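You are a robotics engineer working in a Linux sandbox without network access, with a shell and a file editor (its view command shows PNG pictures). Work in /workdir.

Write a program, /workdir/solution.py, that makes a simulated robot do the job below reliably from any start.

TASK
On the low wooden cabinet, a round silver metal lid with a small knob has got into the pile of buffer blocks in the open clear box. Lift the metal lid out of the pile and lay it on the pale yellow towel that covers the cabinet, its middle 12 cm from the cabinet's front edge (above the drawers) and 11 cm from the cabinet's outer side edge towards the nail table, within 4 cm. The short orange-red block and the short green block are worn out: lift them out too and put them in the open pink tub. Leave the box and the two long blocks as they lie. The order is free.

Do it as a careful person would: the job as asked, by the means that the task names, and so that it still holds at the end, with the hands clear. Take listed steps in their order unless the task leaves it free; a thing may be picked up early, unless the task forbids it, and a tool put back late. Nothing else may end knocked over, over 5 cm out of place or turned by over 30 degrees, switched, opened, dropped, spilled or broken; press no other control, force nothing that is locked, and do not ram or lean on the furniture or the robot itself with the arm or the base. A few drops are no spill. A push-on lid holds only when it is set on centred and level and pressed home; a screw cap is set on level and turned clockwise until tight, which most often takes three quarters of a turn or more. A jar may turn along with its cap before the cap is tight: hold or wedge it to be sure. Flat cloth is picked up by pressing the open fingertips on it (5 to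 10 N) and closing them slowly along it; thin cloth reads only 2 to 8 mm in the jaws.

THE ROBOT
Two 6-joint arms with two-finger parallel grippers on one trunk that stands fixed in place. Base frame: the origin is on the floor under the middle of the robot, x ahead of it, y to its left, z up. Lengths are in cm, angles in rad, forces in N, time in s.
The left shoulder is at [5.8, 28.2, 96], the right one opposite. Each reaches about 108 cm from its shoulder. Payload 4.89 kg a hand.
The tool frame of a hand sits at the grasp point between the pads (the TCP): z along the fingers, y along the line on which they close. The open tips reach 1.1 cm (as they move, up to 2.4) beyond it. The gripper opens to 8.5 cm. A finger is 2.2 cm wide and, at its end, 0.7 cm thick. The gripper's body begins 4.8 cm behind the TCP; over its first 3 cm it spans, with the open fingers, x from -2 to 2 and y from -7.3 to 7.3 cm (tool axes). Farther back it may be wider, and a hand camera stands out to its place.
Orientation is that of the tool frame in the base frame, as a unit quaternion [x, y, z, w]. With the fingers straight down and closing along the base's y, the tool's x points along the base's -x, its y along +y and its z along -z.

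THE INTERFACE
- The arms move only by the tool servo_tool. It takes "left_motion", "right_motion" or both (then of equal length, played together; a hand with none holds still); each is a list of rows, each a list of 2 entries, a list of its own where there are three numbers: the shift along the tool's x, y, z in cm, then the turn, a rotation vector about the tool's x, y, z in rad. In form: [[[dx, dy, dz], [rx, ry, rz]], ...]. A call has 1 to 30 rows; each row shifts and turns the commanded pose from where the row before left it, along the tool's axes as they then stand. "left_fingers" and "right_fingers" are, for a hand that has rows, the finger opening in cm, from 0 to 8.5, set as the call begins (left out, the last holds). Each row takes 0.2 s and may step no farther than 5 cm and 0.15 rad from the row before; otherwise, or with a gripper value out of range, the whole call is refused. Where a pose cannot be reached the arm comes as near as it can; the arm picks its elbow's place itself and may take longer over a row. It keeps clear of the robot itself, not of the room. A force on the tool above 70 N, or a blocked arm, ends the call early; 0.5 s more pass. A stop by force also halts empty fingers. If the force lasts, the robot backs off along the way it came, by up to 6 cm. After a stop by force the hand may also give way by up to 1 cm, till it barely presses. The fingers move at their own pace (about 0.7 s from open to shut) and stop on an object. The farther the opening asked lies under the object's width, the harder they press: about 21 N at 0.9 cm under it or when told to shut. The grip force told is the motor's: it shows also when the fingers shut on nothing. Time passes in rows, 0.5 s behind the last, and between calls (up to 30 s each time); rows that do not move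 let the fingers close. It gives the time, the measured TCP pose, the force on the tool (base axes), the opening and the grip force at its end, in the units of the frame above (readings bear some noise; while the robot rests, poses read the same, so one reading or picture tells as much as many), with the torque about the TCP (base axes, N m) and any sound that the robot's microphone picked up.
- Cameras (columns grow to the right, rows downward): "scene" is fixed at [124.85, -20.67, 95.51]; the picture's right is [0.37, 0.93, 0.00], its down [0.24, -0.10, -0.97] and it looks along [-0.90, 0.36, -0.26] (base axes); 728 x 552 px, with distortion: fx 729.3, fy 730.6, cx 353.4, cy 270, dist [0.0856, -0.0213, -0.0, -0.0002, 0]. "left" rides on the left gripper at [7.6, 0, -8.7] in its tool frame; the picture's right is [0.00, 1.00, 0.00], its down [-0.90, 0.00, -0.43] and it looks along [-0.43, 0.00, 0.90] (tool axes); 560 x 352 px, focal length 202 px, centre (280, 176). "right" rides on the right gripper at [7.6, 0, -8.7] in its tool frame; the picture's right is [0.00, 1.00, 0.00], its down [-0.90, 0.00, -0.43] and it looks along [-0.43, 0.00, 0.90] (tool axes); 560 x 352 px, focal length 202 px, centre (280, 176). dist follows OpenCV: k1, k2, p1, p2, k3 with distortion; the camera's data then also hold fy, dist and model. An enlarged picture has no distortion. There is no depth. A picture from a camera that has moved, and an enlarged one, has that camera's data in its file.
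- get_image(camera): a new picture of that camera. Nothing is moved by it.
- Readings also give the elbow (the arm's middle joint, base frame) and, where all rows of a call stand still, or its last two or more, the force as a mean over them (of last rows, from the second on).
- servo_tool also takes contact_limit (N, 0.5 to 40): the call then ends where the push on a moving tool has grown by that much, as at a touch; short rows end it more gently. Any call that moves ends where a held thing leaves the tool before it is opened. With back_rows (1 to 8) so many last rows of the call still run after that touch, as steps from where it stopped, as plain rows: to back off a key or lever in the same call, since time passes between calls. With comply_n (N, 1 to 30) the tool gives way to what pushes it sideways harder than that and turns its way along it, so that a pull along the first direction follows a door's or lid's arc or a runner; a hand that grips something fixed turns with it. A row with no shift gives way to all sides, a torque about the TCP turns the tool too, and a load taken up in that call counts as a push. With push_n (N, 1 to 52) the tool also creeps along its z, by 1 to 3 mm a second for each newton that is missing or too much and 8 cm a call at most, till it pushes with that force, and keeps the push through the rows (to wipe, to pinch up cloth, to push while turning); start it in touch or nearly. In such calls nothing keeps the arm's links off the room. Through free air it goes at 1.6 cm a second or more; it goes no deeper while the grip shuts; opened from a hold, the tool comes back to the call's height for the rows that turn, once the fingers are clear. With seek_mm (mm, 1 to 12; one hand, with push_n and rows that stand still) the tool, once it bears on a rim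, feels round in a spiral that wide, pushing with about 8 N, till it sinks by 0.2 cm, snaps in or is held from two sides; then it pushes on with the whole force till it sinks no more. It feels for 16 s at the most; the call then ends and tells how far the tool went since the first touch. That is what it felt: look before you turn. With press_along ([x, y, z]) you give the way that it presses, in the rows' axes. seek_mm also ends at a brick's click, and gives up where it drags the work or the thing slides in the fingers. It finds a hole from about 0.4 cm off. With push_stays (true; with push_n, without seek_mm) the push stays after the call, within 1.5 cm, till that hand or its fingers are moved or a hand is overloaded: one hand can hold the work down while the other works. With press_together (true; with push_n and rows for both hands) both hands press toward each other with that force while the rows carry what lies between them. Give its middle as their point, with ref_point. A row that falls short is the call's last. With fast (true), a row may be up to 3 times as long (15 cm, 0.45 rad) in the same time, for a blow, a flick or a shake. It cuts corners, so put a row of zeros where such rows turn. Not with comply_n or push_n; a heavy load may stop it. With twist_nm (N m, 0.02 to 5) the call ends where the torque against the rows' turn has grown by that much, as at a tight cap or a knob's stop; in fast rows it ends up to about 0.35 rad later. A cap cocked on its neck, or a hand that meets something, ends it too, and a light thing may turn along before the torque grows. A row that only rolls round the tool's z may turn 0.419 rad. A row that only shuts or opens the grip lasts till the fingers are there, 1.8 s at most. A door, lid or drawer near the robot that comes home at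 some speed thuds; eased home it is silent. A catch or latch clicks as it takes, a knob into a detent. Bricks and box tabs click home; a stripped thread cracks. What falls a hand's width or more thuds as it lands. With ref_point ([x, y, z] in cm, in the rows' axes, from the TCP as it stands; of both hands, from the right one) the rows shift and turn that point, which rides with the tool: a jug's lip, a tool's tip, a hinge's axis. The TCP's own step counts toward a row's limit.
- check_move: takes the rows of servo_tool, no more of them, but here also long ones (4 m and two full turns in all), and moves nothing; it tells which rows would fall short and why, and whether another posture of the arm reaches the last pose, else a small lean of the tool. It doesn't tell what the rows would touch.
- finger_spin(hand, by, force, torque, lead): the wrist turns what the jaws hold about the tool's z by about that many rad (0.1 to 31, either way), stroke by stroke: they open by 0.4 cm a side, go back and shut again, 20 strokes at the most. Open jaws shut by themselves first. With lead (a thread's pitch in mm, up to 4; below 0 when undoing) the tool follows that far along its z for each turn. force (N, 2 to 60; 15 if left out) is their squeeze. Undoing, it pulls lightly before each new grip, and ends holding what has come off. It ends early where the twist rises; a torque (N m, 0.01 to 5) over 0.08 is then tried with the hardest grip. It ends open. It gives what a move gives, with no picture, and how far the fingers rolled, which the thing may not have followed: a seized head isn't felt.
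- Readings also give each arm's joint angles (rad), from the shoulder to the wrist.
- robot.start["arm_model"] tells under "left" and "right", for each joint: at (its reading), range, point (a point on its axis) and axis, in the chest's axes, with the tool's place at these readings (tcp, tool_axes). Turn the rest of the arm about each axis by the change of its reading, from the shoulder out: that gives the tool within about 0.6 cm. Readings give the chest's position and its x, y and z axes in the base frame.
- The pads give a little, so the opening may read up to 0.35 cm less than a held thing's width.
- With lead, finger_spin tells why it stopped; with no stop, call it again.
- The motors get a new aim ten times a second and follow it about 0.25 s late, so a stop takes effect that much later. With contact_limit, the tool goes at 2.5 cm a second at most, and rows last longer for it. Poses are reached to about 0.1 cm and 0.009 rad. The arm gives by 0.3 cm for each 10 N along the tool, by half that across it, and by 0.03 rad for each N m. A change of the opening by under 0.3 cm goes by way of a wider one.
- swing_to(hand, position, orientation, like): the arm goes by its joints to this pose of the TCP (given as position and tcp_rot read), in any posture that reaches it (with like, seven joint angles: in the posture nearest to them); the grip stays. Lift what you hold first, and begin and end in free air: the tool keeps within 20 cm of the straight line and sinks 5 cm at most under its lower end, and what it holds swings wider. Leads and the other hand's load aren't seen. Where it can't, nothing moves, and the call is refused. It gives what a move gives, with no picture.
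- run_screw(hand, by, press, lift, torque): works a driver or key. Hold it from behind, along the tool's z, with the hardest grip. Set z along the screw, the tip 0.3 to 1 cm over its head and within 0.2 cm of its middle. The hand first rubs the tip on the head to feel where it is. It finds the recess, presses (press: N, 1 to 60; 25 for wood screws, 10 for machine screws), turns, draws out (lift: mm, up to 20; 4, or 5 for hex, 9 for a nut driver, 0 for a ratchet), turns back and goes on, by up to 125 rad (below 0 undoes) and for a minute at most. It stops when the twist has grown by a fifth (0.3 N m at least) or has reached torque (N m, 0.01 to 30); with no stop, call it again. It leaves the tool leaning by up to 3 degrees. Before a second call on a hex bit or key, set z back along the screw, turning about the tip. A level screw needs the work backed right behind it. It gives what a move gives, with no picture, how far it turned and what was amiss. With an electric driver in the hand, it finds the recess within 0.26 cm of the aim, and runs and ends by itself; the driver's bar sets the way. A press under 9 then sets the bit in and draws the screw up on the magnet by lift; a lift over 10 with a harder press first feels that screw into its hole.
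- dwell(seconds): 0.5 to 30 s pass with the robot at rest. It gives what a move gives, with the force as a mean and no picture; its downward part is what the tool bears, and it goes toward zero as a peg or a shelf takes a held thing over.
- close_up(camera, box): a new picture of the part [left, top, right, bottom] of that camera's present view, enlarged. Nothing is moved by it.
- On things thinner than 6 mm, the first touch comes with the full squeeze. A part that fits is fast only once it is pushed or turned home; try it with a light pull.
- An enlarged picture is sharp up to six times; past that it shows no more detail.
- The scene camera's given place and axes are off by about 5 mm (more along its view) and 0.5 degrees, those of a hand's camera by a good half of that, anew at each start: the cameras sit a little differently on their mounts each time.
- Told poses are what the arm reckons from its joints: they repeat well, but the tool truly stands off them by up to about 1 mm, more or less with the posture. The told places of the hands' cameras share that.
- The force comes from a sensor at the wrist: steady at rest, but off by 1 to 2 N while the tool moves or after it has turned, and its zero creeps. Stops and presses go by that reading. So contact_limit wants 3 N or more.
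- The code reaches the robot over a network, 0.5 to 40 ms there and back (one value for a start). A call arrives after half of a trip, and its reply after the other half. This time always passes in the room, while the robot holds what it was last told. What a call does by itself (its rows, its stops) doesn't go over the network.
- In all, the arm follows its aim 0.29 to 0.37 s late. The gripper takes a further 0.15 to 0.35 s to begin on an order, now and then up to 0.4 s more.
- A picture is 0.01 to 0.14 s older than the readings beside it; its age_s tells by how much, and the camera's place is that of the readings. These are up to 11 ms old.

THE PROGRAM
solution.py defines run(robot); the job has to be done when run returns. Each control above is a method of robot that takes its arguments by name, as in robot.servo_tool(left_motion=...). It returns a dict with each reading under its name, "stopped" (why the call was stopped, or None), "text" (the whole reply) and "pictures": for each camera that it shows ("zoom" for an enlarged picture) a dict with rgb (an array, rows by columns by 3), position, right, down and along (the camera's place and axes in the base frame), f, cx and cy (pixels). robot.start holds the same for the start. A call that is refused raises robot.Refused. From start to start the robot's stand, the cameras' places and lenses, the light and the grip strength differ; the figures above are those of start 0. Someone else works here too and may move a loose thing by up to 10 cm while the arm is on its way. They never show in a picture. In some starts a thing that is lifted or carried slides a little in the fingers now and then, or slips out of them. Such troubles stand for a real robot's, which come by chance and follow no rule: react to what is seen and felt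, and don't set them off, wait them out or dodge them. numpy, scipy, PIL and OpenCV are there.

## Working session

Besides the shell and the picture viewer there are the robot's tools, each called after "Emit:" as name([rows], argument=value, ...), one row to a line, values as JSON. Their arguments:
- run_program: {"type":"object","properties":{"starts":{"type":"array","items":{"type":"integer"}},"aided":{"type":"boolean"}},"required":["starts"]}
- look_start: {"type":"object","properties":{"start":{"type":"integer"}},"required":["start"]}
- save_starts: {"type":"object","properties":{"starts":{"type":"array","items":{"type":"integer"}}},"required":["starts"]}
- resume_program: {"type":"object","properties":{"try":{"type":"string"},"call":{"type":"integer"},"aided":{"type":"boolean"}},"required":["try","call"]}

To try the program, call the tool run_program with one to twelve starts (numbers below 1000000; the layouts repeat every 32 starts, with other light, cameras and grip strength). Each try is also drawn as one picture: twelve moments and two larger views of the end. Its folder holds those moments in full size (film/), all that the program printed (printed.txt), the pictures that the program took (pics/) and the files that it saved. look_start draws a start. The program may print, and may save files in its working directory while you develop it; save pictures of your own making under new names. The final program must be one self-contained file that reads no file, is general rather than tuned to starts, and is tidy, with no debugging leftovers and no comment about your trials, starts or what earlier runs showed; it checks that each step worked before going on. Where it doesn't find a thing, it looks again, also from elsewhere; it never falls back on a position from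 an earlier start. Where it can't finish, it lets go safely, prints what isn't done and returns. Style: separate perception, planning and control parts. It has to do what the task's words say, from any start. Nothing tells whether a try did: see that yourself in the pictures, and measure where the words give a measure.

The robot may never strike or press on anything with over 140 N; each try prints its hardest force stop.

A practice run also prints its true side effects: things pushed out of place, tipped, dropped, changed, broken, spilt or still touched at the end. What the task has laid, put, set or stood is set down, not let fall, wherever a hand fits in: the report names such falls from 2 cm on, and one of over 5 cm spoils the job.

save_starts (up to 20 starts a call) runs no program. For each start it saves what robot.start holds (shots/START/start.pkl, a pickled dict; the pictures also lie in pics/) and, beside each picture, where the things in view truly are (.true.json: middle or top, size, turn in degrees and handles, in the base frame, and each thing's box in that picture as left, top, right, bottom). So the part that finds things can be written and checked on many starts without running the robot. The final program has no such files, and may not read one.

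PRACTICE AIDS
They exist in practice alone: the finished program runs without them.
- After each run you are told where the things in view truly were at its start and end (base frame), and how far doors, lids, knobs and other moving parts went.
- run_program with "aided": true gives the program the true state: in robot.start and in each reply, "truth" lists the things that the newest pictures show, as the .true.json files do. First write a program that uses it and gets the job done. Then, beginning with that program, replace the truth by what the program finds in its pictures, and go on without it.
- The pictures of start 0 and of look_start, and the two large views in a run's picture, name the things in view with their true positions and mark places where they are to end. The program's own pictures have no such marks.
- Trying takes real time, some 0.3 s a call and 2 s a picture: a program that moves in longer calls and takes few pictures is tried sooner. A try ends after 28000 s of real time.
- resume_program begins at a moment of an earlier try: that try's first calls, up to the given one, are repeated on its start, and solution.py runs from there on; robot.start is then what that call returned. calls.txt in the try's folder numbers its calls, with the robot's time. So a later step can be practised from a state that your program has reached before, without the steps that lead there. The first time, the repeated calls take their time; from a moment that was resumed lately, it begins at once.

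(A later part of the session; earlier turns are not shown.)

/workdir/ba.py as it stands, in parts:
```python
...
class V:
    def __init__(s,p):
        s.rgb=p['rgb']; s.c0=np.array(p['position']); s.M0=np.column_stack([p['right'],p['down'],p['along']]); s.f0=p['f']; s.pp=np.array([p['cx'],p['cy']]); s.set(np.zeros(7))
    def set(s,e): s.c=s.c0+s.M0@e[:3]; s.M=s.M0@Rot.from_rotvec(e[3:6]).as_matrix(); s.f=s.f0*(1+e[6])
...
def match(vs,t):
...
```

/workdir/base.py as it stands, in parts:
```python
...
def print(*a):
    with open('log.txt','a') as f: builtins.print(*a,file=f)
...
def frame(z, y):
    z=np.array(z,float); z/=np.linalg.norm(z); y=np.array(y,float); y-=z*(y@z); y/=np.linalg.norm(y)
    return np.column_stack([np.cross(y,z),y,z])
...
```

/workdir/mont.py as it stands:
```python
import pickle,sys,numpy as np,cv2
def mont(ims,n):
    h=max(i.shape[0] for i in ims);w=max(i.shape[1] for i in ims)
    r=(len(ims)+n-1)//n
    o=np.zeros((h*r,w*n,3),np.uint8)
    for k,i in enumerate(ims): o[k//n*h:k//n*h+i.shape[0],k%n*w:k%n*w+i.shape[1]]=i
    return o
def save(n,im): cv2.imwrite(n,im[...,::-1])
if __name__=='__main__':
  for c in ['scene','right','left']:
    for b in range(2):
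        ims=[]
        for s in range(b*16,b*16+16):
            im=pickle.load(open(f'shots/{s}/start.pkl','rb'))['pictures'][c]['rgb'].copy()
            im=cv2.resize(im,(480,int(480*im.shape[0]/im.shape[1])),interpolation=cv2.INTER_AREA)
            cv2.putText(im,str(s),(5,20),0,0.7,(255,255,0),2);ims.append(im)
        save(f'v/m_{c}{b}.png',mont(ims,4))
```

View /workdir/v/a.png

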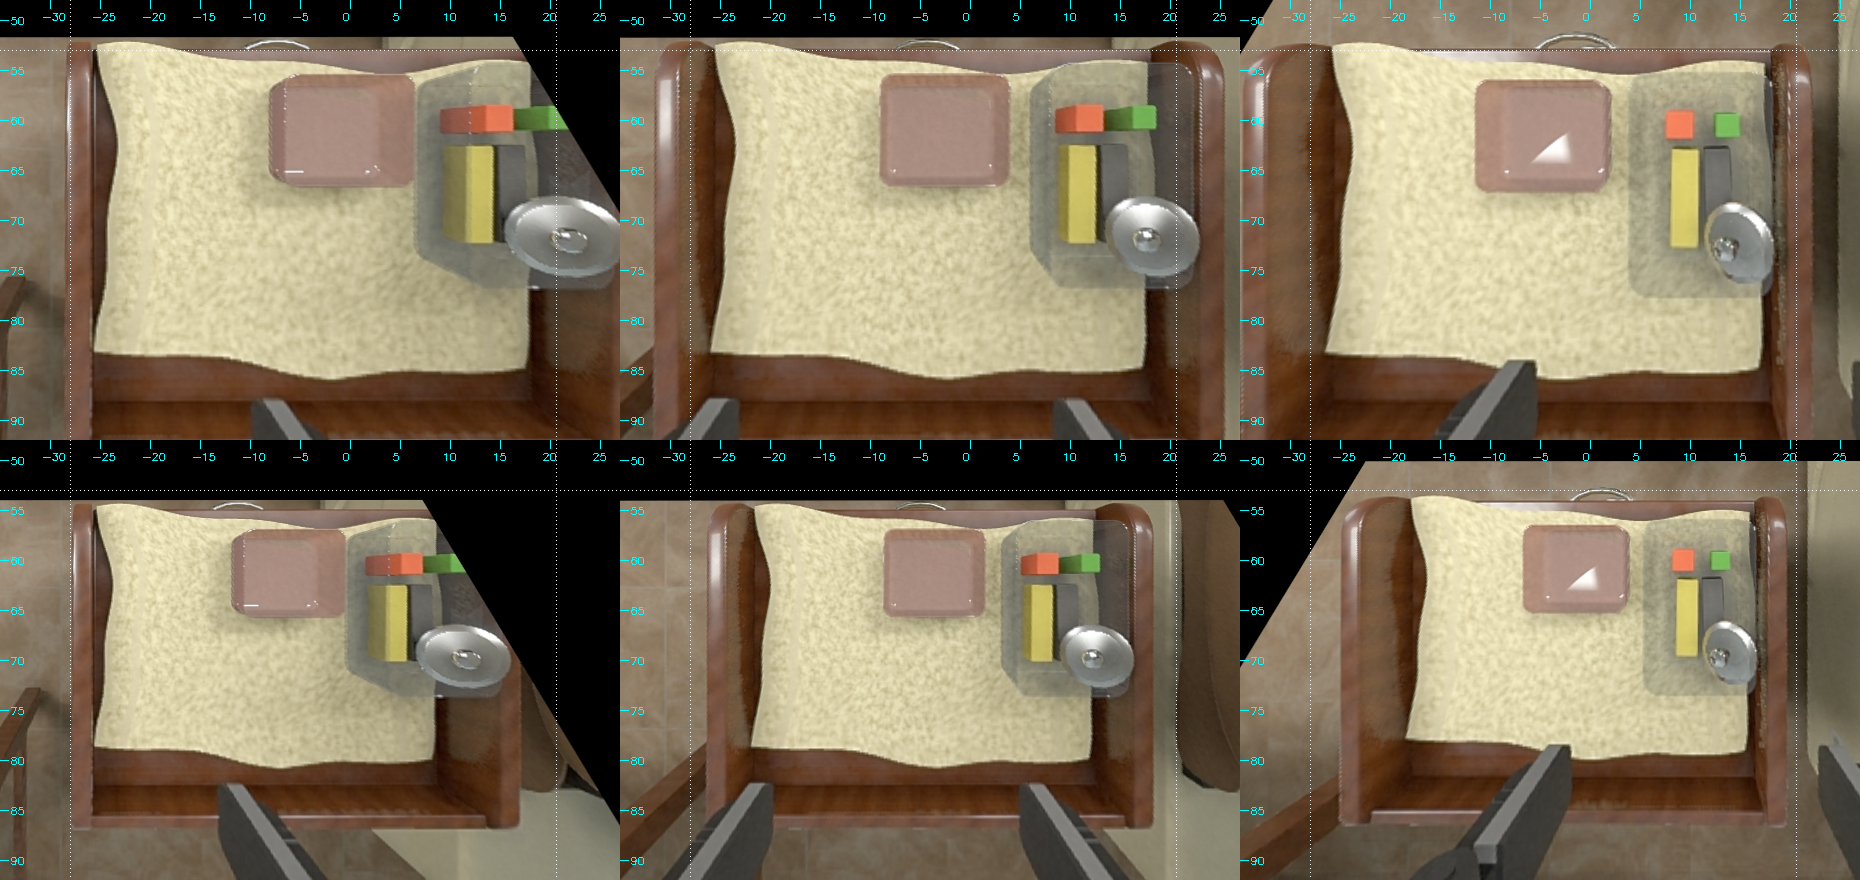

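```bash
cd /workdir; mkdir -p src; cat > src/a_head.py <<'E'
"""Lay the metal lid on the towel and put the two short buffer blocks in the pink tub.

The right hand does the work and its camera does the looking.  The robot stands before
the cabinet's drawers, with the nail table to its right.  Lengths are in cm, in the base
frame unless said otherwise.  Parts: geometry, perception, planning, control, the job.
"""
from dataclasses import dataclass
from functools import cached_property
from itertools import product

import cv2
import numpy as np
from scipy.optimize import least_squares
from scipy.spatial.transform import Rotation

# ======================================================================================
# The task and the sizes of things
# ======================================================================================

GOAL_FROM_FRONT, GOAL_FROM_SIDE, GOAL_TOLERANCE = 12.0, 11.0, 4.0
WORN_BLOCKS = ("green", "orange")

BLOCK_SIZE = {"orange": np.array([2.4, 2.4, 4.6]), "green": np.array([2.0, 2.0, 5.6]),
              "yellow": np.array([9.0, 2.5, 2.5]), "grey": np.array([9.0, 2.5, 2.5])}
VESSEL_SIZE = {"tub": np.array([10.0, 11.5, 4.3]), "box": np.array([18.5, 11.8, 6.7])}
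VESSEL_FLOOR, VESSEL_WALL, VESSEL_TAPER, VESSEL_CORNER = 0.4, 0.25, 0.5, 1.2
CABINET_DEPTH, CABINET_WIDTH, CABINET_WALL, CABINET_WALL_HEIGHT = 36.2, 48.6, 2.2, 5.5
TOWEL_THICKNESS = 0.4
LID_RADIUS, LID_RIM_HEIGHT, LID_TOP_RADIUS, LID_TOP_HEIGHT = 3.4, 0.2, 2.7, 0.8
KNOB_RADIUS, KNOB_HEIGHT, LID_HEIGHT = 1.04, 2.25, 2.7

CAMERA_ON_TOOL = np.array([7.6, 0.0, -8.7])
FULL_OPENING = 8.5

# ======================================================================================
# Geometry
# ======================================================================================

UP = np.array([0.0, 0.0, 1.0])
FINGERS_DOWN = np.diag([-1.0, 1.0, -1.0])
CUBE = np.array(list(product((-0.5, 0.5), repeat=3)))


@dataclass(frozen=True)
class Pose:
    """A frame: its origin, and its axes as columns."""
    at: np.ndarray
    axes: np.ndarray

    def place(self, points):
        return np.asarray(points) @ self.axes.T + self.at

    def local(self, points):
        return (np.asarray(points) - self.at) @ self.axes

    def then(self, other):
        return Pose(self.place(other.at), self.axes @ other.axes)

    def inverse(self):
        return Pose(-self.at @ self.axes, self.axes.T)

    def shifted(self, shift):
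        return Pose(self.at + shift, self.axes)

    def at_height(self, z):
        return self.shifted((z - self.at[2]) * UP)


def unit(vectors):
    return vectors / np.maximum(np.linalg.norm(vectors, axis=-1, keepdims=True), 1e-9)


def turn(axis, degrees):
    """Rotation matrix, or a stack of them, about an axis."""
    return Rotation.from_rotvec(np.multiply.outer(np.radians(degrees), axis)).as_matrix()


def turn_between(a, b):
    """The least rotation that takes direction a to direction b."""
    axis = np.cross(a, b)
    return turn(unit(axis), np.degrees(np.arctan2(np.linalg.norm(axis), np.dot(a, b))))


def hand_axes(yaw, lean_x=0.0, lean_y=0.0):
    """Tool axes: fingers down, turned about the vertical, then leaned (degrees)."""
    lean = Rotation.from_rotvec([lean_x, lean_y, 0.0], degrees=True).as_matrix()
    return lean @ turn(UP, yaw) @ FINGERS_DOWN


def hand_angles(axes):
    """The inverse of hand_axes."""
    lean = turn_between(-UP, axes[:, 2])
    spin = lean.T @ axes @ FINGERS_DOWN
    return np.r_[np.degrees(np.arctan2(spin[1, 0], spin[0, 0])),
                 Rotation.from_matrix(lean).as_rotvec(degrees=True)[:2]]


def grid(xs, ys, zs):
    return np.stack(np.meshgrid(xs, ys, zs, indexing="ij"), -1).reshape(-1, 3).astype(float)


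def span(half, step):
    """Evenly spaced values from -half to half, at most a step apart."""
    return np.linspace(-half, half, int(np.ceil(2 * half / step)) + 1)


def segment(a, b, step):
    """Points on a straight line, and its direction at each."""
    a, b = np.array(a, float), np.array(b, float)
    points = np.linspace(a, b, int(np.ceil(np.linalg.norm(b - a) / step)) + 1)
    return points, np.tile(unit(b - a), (len(points), 1))


def circle(radius, z, count):
    """Points on a level circle, and its direction at each."""
    angle = np.arange(count) * 2 * np.pi / count
    out = np.column_stack([np.cos(angle), np.sin(angle), 0 * angle])
    return radius * out + z * UP, np.cross(UP, out)


def joined(*curves):
    return tuple(np.concatenate(part) for part in zip(*curves))


def rectangle(length, width, z, step, corner=0.0):
    """The straight sides of a level rectangle, without its rounded corners."""
    x, y = length / 2, width / 2
    return joined(*[segment([corner - x, s * y, z], [x - corner, s * y, z], step) for s in (-1, 1)],
                  *[segment([s * x, corner - y, z], [s * x, y - corner, z], step) for s in (-1, 1)])


def box_distance(points, middle, size):
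    """Signed distance of points from a box that lies along the axes."""
    beyond = np.abs(points - middle) - size / 2
    return np.linalg.norm(np.maximum(beyond, 0), axis=-1) + np.minimum(beyond.max(-1), 0)


def tip_reach(opening):
    """How far the finger tips, which swing on links, stand beyond the TCP."""
    return np.sqrt(5.7 ** 2 - (opening / 2 - 0.63) ** 2) - 3.3


def hand_boxes(opening):
    """The fingers, their links and the palm as boxes (middle, size) in the tool frame."""
    tip = tip_reach(opening)
    parts = ((2.2, 0.75, 0.0, 3.8), (1.6, 1.45, 1.2, 3.8),
             (3.9, 1.8, 3.8, 5.7), (3.9, 3.1, 4.4, 10.0))
    boxes = [(np.array([0, side * (opening + thick) / 2, tip - (near + far) / 2]),
              np.array([wide, thick, far - near]))
             for wide, thick, near, far in parts for side in (-1, 1)]
    links = (np.array([0, 0, -6.0]), np.array([3.9, opening + 1.0, 2.4]))
    palm = (np.array([0, 0, -15.0]), np.array([7.6, 9.0, 16.0]))
    return boxes + [links, palm]


E
cat > src/b_perc.py <<'E'
# ======================================================================================
# Perception
# ======================================================================================

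EDGE_DIRECTIONS = 12
PLAN_PIXELS_PER_CM = 12

# Tests on log(R/G), log(G/B) and log brightness, each taken relative to the towel's.
COLOURS = {
    "towel": lambda red, warm, light: (abs(red) < 0.06) & (abs(warm) < 0.1) & (light > -0.5),
    "orange": lambda red, warm, light: (red > 0.45) & (red + light > -0.1),
    "green": lambda red, warm, light: (red < -0.2) & (warm > 0.1),
    "yellow": lambda red, warm, light: (abs(red) < 0.18) & (warm > 0.25),
    "pink": lambda red, warm, light: (abs(red - 0.24) < 0.12) & (warm < 0) & (light > -0.9),
    "neutral": lambda red, warm, light: (red < 0.06) & (warm < -0.14),
    "dark": lambda red, warm, light: (red < 0.06) & (warm < -0.12) & (light < -0.5),
    "clear": lambda red, warm, light: (red < 0.1) & (warm < -0.03) & (light < -0.15),
}


class View:
    """A picture of the hand camera, with what is worked out from it."""

    def __init__(self, picture, mount, white, hidden):
        """mount: the camera's shift and turn on the hand; white: the towel's log colour;
        hidden: point sets whose hulls block the sight."""
        self.rgb = np.asarray(picture["rgb"], np.float32)
        self.size = np.array(self.rgb.shape[1::-1])
        self.told = Pose(np.array(picture["position"], float),
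                         np.column_stack([picture["right"], picture["down"], picture["along"]]))
        self.focal, self.centre = picture["f"], np.array([picture["cx"], picture["cy"]])
        self.white, self.hidden, self.masks = white, hidden, {}
        self.remount(mount)

    def remount(self, mount):
        self.eye = self.told.then(Pose(mount[:3], Rotation.from_rotvec(mount[3:]).as_matrix()))

    def project(self, points):
        seen = self.eye.local(points)
        return seen[..., :2] / np.maximum(seen[..., 2:], 0.5) * self.focal + self.centre

    def pixels_per_cm(self, points):
        return self.focal / np.maximum(self.eye.local(points)[..., 2], 0.5)

    def rays(self, pixels):
        flat = (np.asarray(pixels) - self.centre) / self.focal
        return unit(flat @ self.eye.axes[:, :2].T + self.eye.axes[:, 2])

    def on_level(self, pixels, z):
        rays = self.rays(pixels)
        return self.eye.at + rays * (z - self.eye.at[2]) / rays[..., 2:]

    def lookup(self, points):
        """Rows and columns of points, and whether they are in sight."""
        pixels = np.rint(self.project(points)).astype(int)
        inside = np.clip(pixels, 0, self.size - 1)
        rows, columns = inside[..., 1], inside[..., 0]
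        return rows, columns, (pixels == inside).all(-1) & self.in_sight[rows, columns]

    def plan(self, image, middle, half):
        """An image redrawn on a level square as from above; rows run along x."""
        steps = span(half, 1 / PLAN_PIXELS_PER_CM)
        pixels = self.project(middle + grid(steps, steps, [0])).astype(np.float32)
        return cv2.remap(image.astype(np.float32), pixels.reshape(len(steps), -1, 2), None,
                         cv2.INTER_LINEAR)

    def mask(self, colour):
        if colour not in self.masks:
            r, g, b = np.moveaxis(self.log_colour - self.white, -1, 0)
            test = COLOURS[colour](r - g, g - b, np.maximum(r, g))
            self.masks[colour] = test & self.in_sight
        return self.masks[colour]

    @cached_property
    def log_colour(self):
        return np.log(cv2.GaussianBlur(self.rgb, (0, 0), 0.9) + 4)

    @cached_property
    def in_sight(self):
        blocked = np.zeros(self.rgb.shape[:2], np.uint8)
        for points in self.hidden:
            cv2.fillConvexPoly(blocked, cv2.convexHull(self.project(points).astype(np.int32)), 1)
        return cv2.dilate(blocked, np.ones((9, 9), np.uint8)) == 0

    @cached_property
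    def edge_distance(self):
        """For each direction, the distance in pixels to the nearest edge that runs that way."""
        r, g, b = np.moveaxis(np.log(cv2.GaussianBlur(self.rgb, (0, 0), 1.1) + 25), -1, 0)
        channels = np.dstack([(r + g + b) / 3, 2 * (r - g), 2 * (g - b)])
        dx, dy = (cv2.Sobel(channels, cv2.CV_32F, *order) * 1000 for order in ((1, 0), (0, 1)))
        strongest = np.hypot(dx, dy).argmax(-1)[..., None]
        dx, dy = (np.take_along_axis(d, strongest, -1)[..., 0] for d in (dx, dy))
        edges = cv2.Canny(dx.astype(np.int16), dy.astype(np.int16), 150, 300, L2gradient=True) > 0
        direction = np.arctan2(dx, -dy) / np.pi * EDGE_DIRECTIONS
        maps = []
        for index in range(EDGE_DIRECTIONS):
            along = (direction - index + 1.1) % EDGE_DIRECTIONS < 2.2
            maps.append(cv2.distanceTransform(np.uint8(~(edges & along)), cv2.DIST_L2, 5))
        return np.minimum(maps, 1000)


def blobs(mask, least_area):
    """The connected parts of a mask, largest first."""
    clean = cv2.morphologyEx(np.uint8(mask), cv2.MORPH_OPEN, np.ones((3, 3), np.uint8))
    _, labels, stats, _ = cv2.connectedComponentsWithStats(clean, connectivity=4)
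    areas = stats[1:, cv2.CC_STAT_AREA]
    return [labels == index + 1 for index in np.argsort(-areas) if areas[index] >= least_area]


def centroid(blob):
    return np.argwhere(blob).mean(0)[::-1]


def triangulate(views, pixels):
    """The point nearest to the rays through one pixel of each view."""
    across = [np.eye(3) - np.outer(ray, ray) for ray in map(View.rays, views, pixels)]
    return np.linalg.lstsq(sum(across), sum(a @ v.eye.at for a, v in zip(across, views)),
                           rcond=None)[0]


# ---- The towel, and the camera's place on the hand ------------------------------------

def towel_blob(view):
    """The large pale yellow patch that is bordered by dark red wood, or None."""
    r, g, b = np.moveaxis(view.log_colour, -1, 0)
    pale = (abs(r - g - 0.05) < 0.11) & (abs(g - b - 0.32) < 0.19) & view.in_sight
    if pale.sum() < 1000:
        return None
    best, best_border = None, 0.2
    for blob in blobs(pale & (g > np.percentile(g[pale], 95) - 0.35), 1000):
        around = (cv2.dilate(np.uint8(blob), np.ones((13, 13), np.uint8)) > 0) & ~blob
        border = np.mean((r - g)[around] > np.median((r - g)[blob]) + 0.25)
        if border > best_border:
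            best, best_border = blob, border
    return best


def find_towel(views):
    """The middle of the towel's outline and its log colour, from two wide views; or None."""
    patches = [towel_blob(view) for view in views]
    if any(patch is None for patch in patches):
        return None
    pixels = np.argwhere(patches[0])[::3, ::-1]

    def mismatch(z):
        rows, columns, seen = views[1].lookup(views[0].on_level(pixels, z))
        return np.sum(seen & ~patches[1][rows, columns]) + 0.2 * np.sum(~seen)

    rough = triangulate(views, [centroid(patch) for patch in patches])
    z = min(rough[2] + span(12, 0.2), key=mismatch)
    points = np.concatenate([view.on_level(np.argwhere(patch)[:, ::-1], z)
                             for view, patch in zip(views, patches)])
    middle = np.percentile(points, [0.5, 99.5], axis=0).mean(0)
    return middle, np.median(views[0].log_colour[patches[0]], axis=0)


def barest_spot(view, middle, half=22):
    """The middle of the largest circle of bare towel."""
    bare = np.uint8(view.plan(view.mask("towel"), middle, half) > 0.5)
    bare = cv2.morphologyEx(bare, cv2.MORPH_CLOSE, np.ones((9, 9), np.uint8))
    room = cv2.distanceTransform(np.pad(bare, 1), cv2.DIST_L2, 5)[1:-1, 1:-1]
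    cell = np.array(np.unravel_index(room.argmax(), room.shape))
    return middle + np.r_[cell / PLAN_PIXELS_PER_CM - half, 0]


def match_weave(first, second, middle, half=12, patch=18, search=28):
    """Pixels of two views that show the same bits of the towel's pattern."""
    plans = [view.plan(view.log_colour[..., 1], middle, half) for view in (first, second)]
    plans = [plan - cv2.GaussianBlur(plan, (0, 0), 8) for plan in plans]
    bare = np.minimum(*[view.plan(view.mask("towel"), middle, half) for view in (first, second)])
    reach, cells = patch + search, []
    for i, j in product(range(reach, len(bare) - reach, 24), repeat=2):
        window = np.s_[i - patch:i + patch, j - patch:j + patch]
        if bare[window].mean() < 0.95:
            continue
        likeness = cv2.matchTemplate(plans[1][i - reach:i + reach, j - reach:j + reach],
                                     plans[0][window], cv2.TM_CCOEFF_NORMED)
        u, v = np.unravel_index(likeness.argmax(), likeness.shape)
        if likeness[u, v] > 0.7 and 0 < u < 2 * search and 0 < v < 2 * search:
            peak = [(a - c) / (2 * (a + c - 2 * b) - 1e-9)
                    for a, b, c in (likeness[u - 1:u + 2, v], likeness[u, v - 1:v + 2])]
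            cells.append([[i, j, 0], [i + u + peak[0] - search, j + v + peak[1] - search, 0]])
    points = middle + np.reshape(cells, (-1, 2, 3)) / PLAN_PIXELS_PER_CM - [half, half, 0]
    return first.project(points[:, 0]), second.project(points[:, 1])


def calibrate(views, spot):
    """The camera's mount and the towel's height that make leaning views agree; or None."""
    matches = [(view, *match_weave(views[0], view, spot)) for view in views[1:]]
    matches = [match for match in matches if len(match[1]) >= 6]
    if len(matches) < 3:
        return None

    def gaps(values):
        for view in views:
            view.remount(values[:6])
        z = values[6]
        return np.concatenate([(views[0].on_level(a, z) - view.on_level(b, z))[:, :2].ravel()
                               for view, a, b in matches])

    fit = least_squares(gaps, np.r_[np.zeros(6), spot[2]], loss="soft_l1", f_scale=0.04)
    sound = np.median(abs(fit.fun)) < 0.08 and np.linalg.norm(fit.x[:3]) < 2.0
    return (fit.x[:6], fit.x[6]) if sound else None


# ---- Things that are found by their outlines ------------------------------------------

@dataclass(frozen=True)
class Outline:
    """Edges of a thing in its own frame, and points on it that show one colour."""
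    points: np.ndarray
    directions: np.ndarray
    inner: np.ndarray
    colour: str


def flat_outline(size, z, corner, colour):
    return Outline(*rectangle(size[0], size[1], z, 0.8, corner),
                   grid(span(0.4 * size[0], 2.0), span(0.35 * size[1], 1.5), [z]), colour)


def cabinet_outline():
    x, y, z = CABINET_DEPTH / 2, CABINET_WIDTH / 2, CABINET_WALL_HEIGHT - 0.2
    edges = joined(segment([-x, 8 - y, -TOWEL_THICKNESS], [-x, y - 3, -TOWEL_THICKNESS], 1.0),
                   segment([x, 3 - y, z], [x, y - 3, z], 3.0),
                   *[segment([5 - x, s * y, z], [x - 2, s * y, z], 1.5) for s in (-1, 1)])
    return Outline(*edges, grid(span(12, 6), span(18, 6), [0]), "towel")


LID_FACE = joined(circle(2.3, LID_TOP_HEIGHT, 10), circle(1.5, LID_TOP_HEIGHT, 6))[0]
OUTLINES = {
    "cabinet": cabinet_outline(),
    "tub": flat_outline(VESSEL_SIZE["tub"], VESSEL_SIZE["tub"][2], VESSEL_CORNER, "pink"),
    "box": flat_outline(VESSEL_SIZE["box"], VESSEL_SIZE["box"][2], VESSEL_CORNER, "clear"),
    "yellow": flat_outline(BLOCK_SIZE["yellow"], BLOCK_SIZE["yellow"][2] / 2, 0.3, "yellow"),
    "grey": flat_outline(BLOCK_SIZE["grey"], BLOCK_SIZE["grey"][2] / 2, 0.3, "dark"),
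    "lid": Outline(*circle(LID_RADIUS, LID_RIM_HEIGHT, 48), LID_FACE, "neutral"),
    "knob": Outline(*circle(KNOB_RADIUS, KNOB_HEIGHT, 24), LID_FACE, "neutral"),
}


def outline_score(outline, views, at, axes, tolerance):
    """How well the views bear out each of many poses, from 0 to 1."""
    to_base = np.swapaxes(axes, 1, 2)
    points = outline.points @ to_base + at[:, None]
    ahead = points + 0.1 * outline.directions @ to_base
    inner = outline.inner @ to_base + at[:, None]
    on_edge = edge_count = in_colour = colour_count = 0.0
    for view in views:
        rows, columns, seen = view.lookup(points)
        step = view.project(ahead) - view.project(points)
        direction = np.rint(np.arctan2(step[..., 1], step[..., 0]) / np.pi * EDGE_DIRECTIONS)
        gap = view.edge_distance[direction.astype(int) % EDGE_DIRECTIONS, rows, columns]
        gap = gap / (tolerance * view.pixels_per_cm(at)[:, None])
        on_edge += np.sum(seen / (1 + gap ** 2), -1)
        edge_count += seen.sum(-1)
        rows, columns, seen = view.lookup(inner)
        in_colour += np.sum(seen & view.mask(outline.colour)[rows, columns], -1)
        colour_count += seen.sum(-1)
    edges = on_edge / np.maximum(edge_count, 0.55 * len(views) * len(outline.points))
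    return edges * (0.3 + 0.7 * np.minimum(1.4 * in_colour / np.maximum(colour_count, 1), 1))


def outline_fit(name, views, pose, tolerance=0.2):
    return outline_score(OUTLINES[name], views, pose.at[None], pose.axes[None], tolerance)[0]


def refine_outline(name, views, pose, free, spread=0.5):
    """Improve a pose by a narrowing random search; unless free, the thing stays level."""
    outline, random = OUTLINES[name], np.random.default_rng(0)
    radius = np.linalg.norm(outline.points[:, :2], axis=1).mean()
    moves = np.array([1, 1, 1, 1.5, 1.5, 0] if free else [1, 1, 0, 0, 0, 1])
    while spread > 0.02:
        steps = random.normal(size=(120 if free else 50, 6)) * moves * spread
        steps[0] = 0
        turns = Rotation.from_rotvec(steps[:, 3:] / radius)
        scores = outline_score(outline, views, pose.at + steps[:, :3],
                               pose.axes @ turns.as_matrix(), max(spread, 0.12))
        best = np.argsort(-scores)[:4]
        pose = Pose(pose.at + steps[best, :3].mean(0), pose.axes @ turns[best].mean().as_matrix())
        spread *= 0.75
    return pose


def search_outline(name, views, places, turns, least_score, free=False, tries=6):
    """The best pose near any of the places and turns, or None if none is convincing."""
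    if len(places) == 0:
        return None
    scores = np.array([outline_score(OUTLINES[name], views, places, axes[None], 0.6)
                       for axes in turns])
    poses = []
    for _ in range(tries):
        which, where = np.unravel_index(scores.argmax(), scores.shape)
        poses.append(refine_outline(name, views, Pose(places[where], turns[which]), free))
        scores[:, where] = -1
    best = max(poses, key=lambda pose: outline_fit(name, views, pose))
    return best if outline_fit(name, views, best) >= least_score else None


def places_showing(name, views, places, most):
    """Those places at which the views show most of a thing's colour."""
    outline, hits, count = OUTLINES[name], 0, 0
    for view in views:
        rows, columns, seen = view.lookup(places[:, None] + circle(1.0, outline.inner[0, 2], 6)[0])
        hits += np.sum(seen & view.mask(outline.colour)[rows, columns], -1)
        count += seen.sum(-1)
    share = hits / np.maximum(count, 3.6 * len(views))
    order = np.argsort(-share)[:most]
    return places[order[share[order] > 0.5]]


def find_cabinet(views, near):
    """The frame in the middle of the cabinet's top, at the towel's height; x points back."""
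    places = near + grid(span(8, 0.8), span(8, 0.8), [0])
    return search_outline("cabinet", views, places, turn(UP, span(20, 2.5)), 0.45)


def over_cabinet(cabinet, heights):
    return cabinet.place(grid(span(CABINET_DEPTH / 2, 0.9), span(CABINET_WIDTH / 2, 0.9), heights))


def find_vessel(name, views, cabinet):
    """The frame in the middle of a vessel's underside, or None."""
    outline, places = OUTLINES[name], over_cabinet(cabinet, [0])
    probes = places[:, None] + grid(span(4, 2), span(4, 2), [outline.inner[0, 2] / 2])
    hits = 0
    for view in views:
        rows, columns, seen = view.lookup(probes)
        hits += np.sum(np.where(seen, view.mask(outline.colour)[rows, columns], 0.3), -1)
    places = places[np.argsort(-hits)[:300]]
    return search_outline(name, views, places, turn(UP, np.arange(-90, 90, 7.5)), 0.35)


def find_long_block(name, views, cabinet):
    height = VESSEL_FLOOR + BLOCK_SIZE[name][2] / 2
    places = places_showing(name, views, over_cabinet(cabinet, [height]), 150)
    return search_outline(name, views, places, turn(UP, np.arange(-90, 90, 10)), 0.3)


def find_lid(views, cabinet):
    """The frame in the middle of the lid's underside, with z toward the knob; or None."""
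    places = places_showing("lid", views, over_cabinet(cabinet, np.arange(0, 8, 0.9)), 500)
    leans = [turn(turn(UP, bearing)[:, 0], lean)
             for lean, count in ((0, 1), (20, 6), (40, 12), (60, 16))
             for bearing in np.arange(count) * 360 / count]
    return search_outline("lid", views, places, leans, 0.45, free=True, tries=10)


# ---- Things that are found by their colour --------------------------------------------

BEARINGS = circle(1.0, 0, 24)[0][:, :2]


def silhouette(view, blob):
    """How far a blob extends in each direction, and whether that end of it is in the clear."""
    hull = cv2.convexHull(np.argwhere(blob)[:, ::-1].astype(np.int32))[:, 0]
    extents = hull @ BEARINGS.T
    ends = hull[extents.argmax(0)]
    clear = cv2.erode(np.uint8(view.in_sight), np.ones((7, 7), np.uint8), borderValue=0)
    return extents.max(0), clear[ends[:, 1], ends[:, 0]] > 0


def block_gaps(name, pose, sightings):
    """By how much the block's outline at a pose stands beyond its blobs, in cm."""
    rounding = 0.15
    corners = pose.place(CUBE * (BLOCK_SIZE[name] - 2 * rounding))
    gaps = []
    for view, (extents, clear) in sightings:
        gap = (view.project(corners) @ BEARINGS.T).max(0) - extents
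        gap = gap / view.pixels_per_cm(pose.at) + rounding
        gaps.append(np.where(clear, gap, np.minimum(gap, 0)))
    return np.concatenate(gaps)


def refine_block(name, pose, sightings):
    """Fit a block to its blobs; it may be partly hidden, but a blob may not stick out of it."""
    def moved(values):
        return Pose(pose.at + values[:3], Rotation.from_rotvec(values[3:]).as_matrix() @ pose.axes)

    def errors(values):
        gaps = block_gaps(name, moved(values), sightings)
        return np.where(gaps > 0, 0.1 * np.sqrt(np.log1p((gaps / 0.1) ** 2)), gaps)

    fit = least_squares(errors, np.zeros(6), loss="soft_l1", f_scale=0.2, max_nfev=30)
    return fit.cost, moved(fit.x)


def find_block(name, views, cabinet):
    """The frame in the middle of a short block, with z along it; or None."""
    found = [(view, blob) for view in views for blob in blobs(view.mask(name), 40)[:1]]
    if len(found) < 2:
        return None
    middle = triangulate([view for view, _ in found], [centroid(blob) for _, blob in found])
    sightings = [(view, silhouette(view, blob)) for view, blob in found]
    postures = [turn(UP, yaw) for yaw in (0, 30, 60)]
    postures += [turn(UP, yaw) @ turn([0, 1, 0], 90) for yaw in range(0, 180, 30)]
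    postures += [turn(UP, yaw) @ turn([0, 1, 0], 45) for yaw in range(0, 360, 60)]
    _, pose = min((refine_block(name, Pose(middle, axes), sightings) for axes in postures),
                  key=lambda fit: fit[0])
    fits = np.median(abs(block_gaps(name, pose, sightings))) < 0.15
    return pose if fits and 0 < cabinet.local(pose.at)[2] < 10 else None


E
cat src/a_head.py src/b_perc.py > perc.py
cat > t1.py <<'E'
import pickle,time,sys
from perc import *
from mont import mont,save
np.set_printoptions(precision=2,suppress=True,linewidth=170)
E=pickle.load(open('ba.pkl','rb'))
def mk(sh,mount,white):
    P=Pose(sh['p'],sh['R']); return View(sh['pic'],mount,white,[P.place(m+CUBE*s) for m,s in hand_boxes(sh['w'])[:-1]])
ims=[]
for s in (4,7,8,11,13,15):
    S=pickle.load(open(f'runs/006_start{s}/shots.pkl','rb')); T=S[0]['truth']; C=lambda n:np.array(T[n]['centre'])
    t0=time.time()
    mid,white=find_towel([mk(S[i],np.zeros(6),None) for i in (0,3)])
    spot=barest_spot(mk(S[0],np.zeros(6),white),mid)
    m,z=calibrate([mk(S[i],np.zeros(6),white) for i in (26,19,20,22,23)],spot)
    print(s,'towel',mid-C('cream cabinet towel'),'spot',spot-C('cream cabinet towel'),'mount err',(m-E[s][:6])[:3],round(z,2),round(time.time()-t0,1))
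    mid[2]=z
    vs=[mk(S[i],m,white) for i in (2,4,6)]
    print('   light',[round(float(np.median((v.log_colour-white)[...,1][v.mask('towel')])),2) for v in vs+[mk(S[i],m,white) for i in (9,10,20,26)]])
    t0=time.time(); cab=find_cabinet(vs,mid); o=[f"cab {cab.place([-18.1+12,-24.3+11,0])-C('cream cabinet towel')-[-4.2,-13.6,0.2]} {outline_fit('cabinet',vs,cab):.2f} {time.time()-t0:.1f}s"]
    P={'cabinet':cab}
    for n,f,tn,off in (('tub',find_vessel,'pink tub',2.1),('box',find_vessel,'clear tool box',3.3),('yellow',find_long_block,'yellow buffer block',0),('grey',find_long_block,'grey buffer block',0),('lid',lambda n,v,c:find_lid(v,c),'plug',1.35),('orange',find_block,'orange buffer block',0),('green',find_block,'green buffer block',0)):
        t0=time.time(); p=f(n,vs,cab); P[n]=p
        if p is None: o.append(n+' NONE'); continue
        o.append(f"{n} {p.place([0,0,off])-C(tn)} y{np.degrees(np.arctan2(p.axes[1,0],p.axes[0,0])):.0f} t{np.degrees(np.arccos(min(1,p.axes[2,2]))):.0f} {outline_fit(n,vs,p) if n in OUTLINES else 0:.2f} {time.time()-t0:.1f}s")
    print('   '+' | '.join(o[:4])+'\n   '+' | '.join(o[4:]))
    if s in (8,15):
      for v in vs[1:]+[mk(S[9],m,white)]:
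        im=v.rgb.astype(np.uint8).copy(); im[v.edge_distance.min(0)==0]=255; im[~v.in_sight]//=3; im[~v.in_sight,2]+=80
        for n,p in P.items():
            if p is None: continue
            pts=OUTLINES[n].points if n in OUTLINES else CUBE*BLOCK_SIZE[n]
            if n=='lid': pts=np.r_[pts,OUTLINES['knob'].points]
            for u in v.project(p.place(pts)): cv2.circle(im,tuple(np.rint(u).astype(int).tolist()),1,(0,255,255),-1)
        ims.append(im)
save('v/a.png',mont(ims,3))
E
python3 t1.py
```

```text
Traceback (most recent call last):
  File "/workdir/t1.py", line 14, in <module>
    m,z=calibrate([mk(S[i],np.zeros(6),white) for i in (26,19,20,22,23)],spot)
    ^^^
TypeError: cannot unpack non-iterable NoneType object
```

View /workdir/v/a.png

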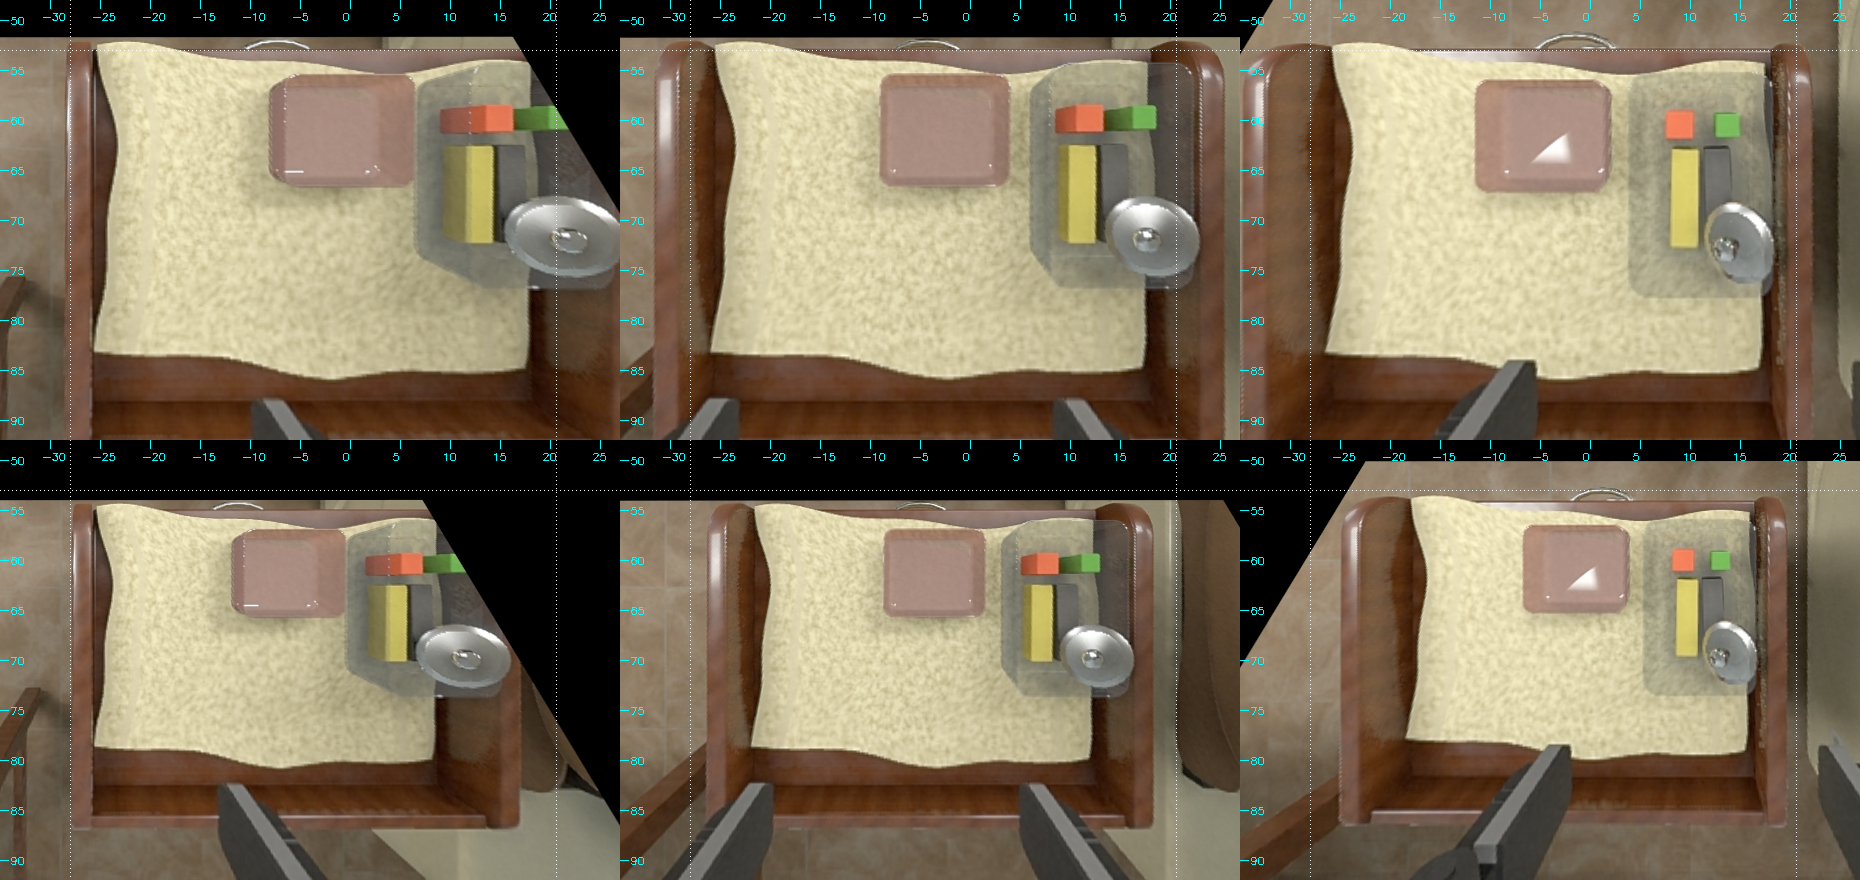

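```bash
cd /workdir; cat > t2.py <<'E'
exec(open('t1.py').read().split('ims=[]')[0])
for s in (4,7,8,11,13,15):
    S=pickle.load(open(f'runs/006_start{s}/shots.pkl','rb')); T=S[0]['truth']; C=lambda n:np.array(T[n]['centre'])
    mid,white=find_towel([mk(S[i],np.zeros(6),None) for i in (0,3)])
    spot=barest_spot(mk(S[0],np.zeros(6),white),mid)
    vs=[mk(S[i],np.zeros(6),white) for i in (26,19,20,22,23)]
    print(mid-C('cream cabinet towel'),spot-C('cream cabinet towel'),white,[len(match_weave(vs[0],v,spot)[0]) for v in vs[1:]],np.array([v.mask('towel').mean() for v in vs]),vs[0].in_sight.mean())
E
python3 t2.py
```

```text
[-0.58 -1.39  0.04] [  4.76 -11.89   0.04] [5.46 5.44 5.19] [64, 57, 68, 72] [0.63 0.54 0.58 0.49 0.58] 0.9944145698051948
[-0.37 -1.25 -0.06] [  5.21 -12.08  -0.06] [5.27 5.25 5.04] [66, 55, 68, 72] [0.65 0.56 0.57 0.49 0.59] 0.9933745941558442
[-0.63 -1.47 -0.88] [  4.7  -11.64  -0.88] [5.41 5.35 5.06] [70, 59, 64, 71] [0.6  0.52 0.55 0.45 0.57] 0.9946631493506494
[-0.72 -1.39 -0.3 ] [  4.19 -11.39  -0.3 ] [5.47 5.36 4.97] [72, 58, 67, 74] [0.62 0.54 0.57 0.47 0.58] 0.9951349431818182
[-0.29 -1.68  0.06] [  5.13 -12.1    0.06] [5.29 5.21 4.88] [64, 55, 67, 70] [0.63 0.54 0.57 0.48 0.58] 0.9926998782467532
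[-0.09 -0.79  0.34] [  5.16 -11.62   0.34] [5.3  5.31 5.07] [63, 53, 65, 69] [0.63 0.55 0.55 0.48 0.56] 0.9943993506493507
```

```bash
cd /workdir; cat >> t2.py <<'E'
    views=vs;matches = [(view, *match_weave(views[0], view, spot)) for view in views[1:]]
    def gaps(values):
        for view in views:
            view.remount(values[:6])
        z = values[6]+spot[2]
        return np.concatenate([(views[0].on_level(a, z) - view.on_level(b, z))[:, :2].ravel()
                               for view, a, b in matches])
    for x0 in (0,):
        fit = least_squares(gaps, np.zeros(7), loss="soft_l1", f_scale=0.04); print(fit.x,np.median(abs(fit.fun)),fit.nfev,fit.status)
        fit = least_squares(gaps, np.zeros(7), loss="soft_l1", f_scale=0.04,x_scale=[1,1,1,.03,.03,.03,1]); print(fit.x,np.median(abs(fit.fun)),fit.nfev,fit.status)
E
python3 t2.py
```

```text
[-0.58 -1.39  0.04] [  4.76 -11.89   0.04] [5.46 5.44 5.19] [64, 57, 68, 72] [0.63 0.54 0.58 0.49 0.58] 0.9944145698051948
[ 0.09 -2.88 10.28 -0.    0.    0.    0.16] 0.018125975618943357 26 2
[ 0.09 -2.88 10.28 -0.    0.    0.    0.16] 0.018126075882481274 16 2
[-0.37 -1.25 -0.06] [  5.21 -12.08  -0.06] [5.27 5.25 5.04] [66, 55, 68, 72] [0.65 0.56 0.57 0.49 0.59] 0.9933745941558442
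[-0.02 -1.54  6.69  0.01  0.01  0.01  0.27] 0.020479321925371607 25 2
[-0.02 -1.54  6.69  0.01  0.01  0.01  0.27] 0.020479203973316373 18 2
[-0.63 -1.47 -0.88] [  4.7  -11.64  -0.88] [5.41 5.35 5.06] [70, 59, 64, 71] [0.6  0.52 0.55 0.45 0.57] 0.9946631493506494
[-0.08 -0.86  3.46 -0.    0.   -0.    1.14] 0.01704795693806771 20 2
[-0.08 -0.86  3.46 -0.    0.   -0.    1.14] 0.017048350887647334 15 2
[-0.72 -1.39 -0.3 ] [  4.19 -11.39  -0.3 ] [5.47 5.36 4.97] [72, 58, 67, 74] [0.62 0.54 0.57 0.47 0.58] 0.9951349431818182
[ 0.03 -1.87  7.52  0.    0.    0.    0.47] 0.01572080347276561 25 3
[ 0.03 -1.87  7.52  0.    0.    0.    0.47] 0.01572082509876438 22 4
[-0.29 -1.68  0.06] [  5.13 -12.1    0.06] [5.29 5.21 4.88] [64, 55, 67, 70] [0.63 0.54 0.57 0.48 0.58] 0.9926998782467532
[ 0.05 -2.49  9.21  0.   -0.    0.02  0.14] 0.014853652639807535 25 2
[ 0.05 -2.49  9.21  0.   -0.    0.02  0.14] 0.014853576006203184 18 2
[-0.09 -0.79  0.34] [  5.16 -11.62   0.34] [5.3  5.31 5.07] [63, 53, 65, 69] [0.63 0.55 0.55 0.48 0.56] 0.9943993506493507
[-0.03 -0.22  1.02  0.01 -0.    0.01 -0.03] 0.014238572133507432 19 2
[-0.03 -0.22  1.02  0.01 -0.    0.01 -0.03] 0.014238380763707426 13 2
```

```bash
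cd /workdir; python3 - <<'E'
s=open('src/b_perc.py').read()
a=s.index('def calibrate'); b=s.index('# ---- Things that are found by their outlines')
s=s[:a]+'''def calibrate(views, spot):
    """The camera's mount and the towel's height that make shifted and leaning views agree.

    Gives None if the views do not settle them.
    """
    matches = [(view, *match_weave(views[0], view, spot)) for view in views[1:]]
    if min(len(pixels) for _, pixels, _ in matches) < 6:
        return None

    def gaps(values):
        for view in views:
            view.remount(values[:6])
        z = spot[2] + values[6]
        return np.concatenate([(view.project(views[0].on_level(a, z)) - b).ravel()
                               for view, a, b in matches])

    fit = least_squares(gaps, np.zeros(7), loss="soft_l1", x_scale=[1, 1, 1, 0.03, 0.03, 0.03, 1])
    sound = np.median(abs(fit.fun)) < 1.0 and np.linalg.norm(fit.x[:3]) < 2.0
    return (fit.x[:6], spot[2] + fit.x[6]) if sound else None


'''+s[b:]
open('src/b_perc.py','w').write(s)
E
cat src/a_head.py src/b_perc.py > perc.py; sed -i 's/(26,19,20,22,23)/(26,19,20,22,23,2,4)/' t1.py; python3 t1.py
```

```text
4 towel [-0.58 -1.39  0.04] spot [  4.76 -11.89   0.04] mount err [ 0.03 -0.07  0.06] 60.03 0.4
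   light [-0.15, -0.13, -0.07, -0.25, -0.2, -0.2, -0.11]
   cab [-0.09  0.09  0.03] 0.78 0.8s | tub [-0.02  0.11  0.03] y0 t0 0.81 0.4s | box [-0.05  0.11  0.03] y-0 t0 0.61 0.6s | yellow [-0.03  0.04 -0.02] y-1 t0 0.88 0.1s
   grey [-0.08 -0.38 -0.02] y-3 t0 0.62 0.1s | lid [-0.03  0.01  0.27] y-6 t36 0.91 0.9s | orange [-0.05  0.29 -0.13] y90 t4 0.00 0.4s | green [-0.08  0.32  0.26] y1 t10 0.00 0.3s
7 towel [-0.37 -1.25 -0.06] spot [  5.21 -12.08  -0.06] mount err [-0.05 -0.01  0.03] 60.03 0.4
   light [-0.07, -0.06, -0.12, -0.21, -0.21, -0.18, -0.04]
   cab [-0.02  0.05  0.03] 0.74 1.0s | tub [0.09 0.03 0.03] y0 t0 0.79 0.4s | box [0.09 0.04 0.03] y-0 t0 0.60 0.5s | yellow [ 0.08  0.06 -0.02] y-0 t0 0.86 0.1s
   grey [ 0.03 -0.39 -0.02] y-2 t0 0.61 0.2s | lid [ 0.09 -0.04  0.38] y-6 t35 0.90 1.3s | orange [0.15 0.1  0.09] y-179 t2 0.00 0.6s | green [0.08 0.21 0.52] y-2 t10 0.00 0.4s
8 towel [-0.63 -1.47 -0.88] spot [  4.7  -11.64  -0.88] mount err [-0.    0.05 -0.04] 60.09 0.5
   light [-0.13, -0.06, -0.08, -0.34, -0.3, -0.23, -0.16]
   cab [-0.18 -0.05  0.09] 0.83 1.0s | tub [-0.04 -0.05  0.09] y0 t0 0.87 0.5s | box [-0.01 -0.02  0.09] y-0 t0 0.66 0.7s | yellow [-0.02  0.03  0.04] y-0 t0 0.88 0.2s
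   grey [-0.16 -0.08  0.04] y1 t0 0.67 0.2s | lid [-0.01 -0.1   0.44] y6 t36 0.93 1.1s | orange [-0.07  0.14  0.11] y1 t4 0.00 0.4s | green [-0.08  0.1   0.61] y-1 t9 0.00 0.4s
11 towel [-0.72 -1.39 -0.3 ] spot [  4.19 -11.39  -0.3 ] mount err [-0.01  0.01  0.02] 60.03 0.4
   light [-0.13, -0.08, -0.09, -0.33, -0.26, -0.18, -0.14]
   cab [-0.17 -0.07  0.03] 0.79 0.8s | tub [-0.05 -0.01  0.03] y-0 t0 0.83 0.4s | box [-0.01 -0.01  0.03] y-0 t0 0.65 0.6s | yellow [-0.06 -0.03 -0.02] y-0 t0 0.88 0.2s
   grey [-0.13 -0.43 -0.02] y-3 t0 0.62 0.1s | lid [-0.01 -0.15  0.39] y-6 t36 0.91 1.0s | orange [-0.05  0.16  0.02] y-0 t4 0.00 0.3s | green [-0.06  0.17  0.44] y1 t9 0.00 0.4s
13 towel [-0.29 -1.68  0.06] spot [  5.13 -12.1    0.06] mount err [-0.05 -0.02  0.04] 60.04 0.4
   light [-0.11, -0.07, -0.09, -0.27, -0.17, -0.22, -0.08]
   cab [ 0.04 -0.12  0.04] 0.80 1.0s | tub [ 0.2  -0.09  0.04] y-0 t0 0.84 0.5s | box [ 0.24 -0.09  0.04] y-0 t0 0.63 0.7s | yellow [ 0.18 -0.08 -0.01] y-0 t0 0.89 0.2s
   grey [ 0.17 -0.13 -0.01] y1 t0 0.66 0.2s | lid [ 0.26 -0.2   0.39] y6 t36 0.93 1.1s | orange [0.2  0.03 0.08] y90 t2 0.00 0.4s | green [0.08 0.22 0.31] y5 t11 0.00 0.3s
15 towel [-0.09 -0.79  0.34] spot [  5.16 -11.62   0.34] mount err [-0.    0.04  0.02] 60.11 0.4
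   light [-0.17, -0.19, -0.14, -0.32, -0.31, -0.24, -0.16]
   cab [-0.07  0.08  0.11] 0.84 1.0s | tub [0.04 0.11 0.11] y0 t0 0.86 0.5s | box [-0.01  0.12  0.11] y0 t0 0.68 0.7s | yellow [-0.    0.14  0.06] y-0 t0 0.91 0.2s
   grey [-0.04  0.06  0.06] y2 t0 0.66 0.2s | lid [0.07 0.03 0.39] y6 t36 0.92 1.2s | orange [0.01 0.31 0.06] y91 t5 0.00 0.4s | green [-0.    0.26  0.62] y1 t10 0.00 0.4s
```

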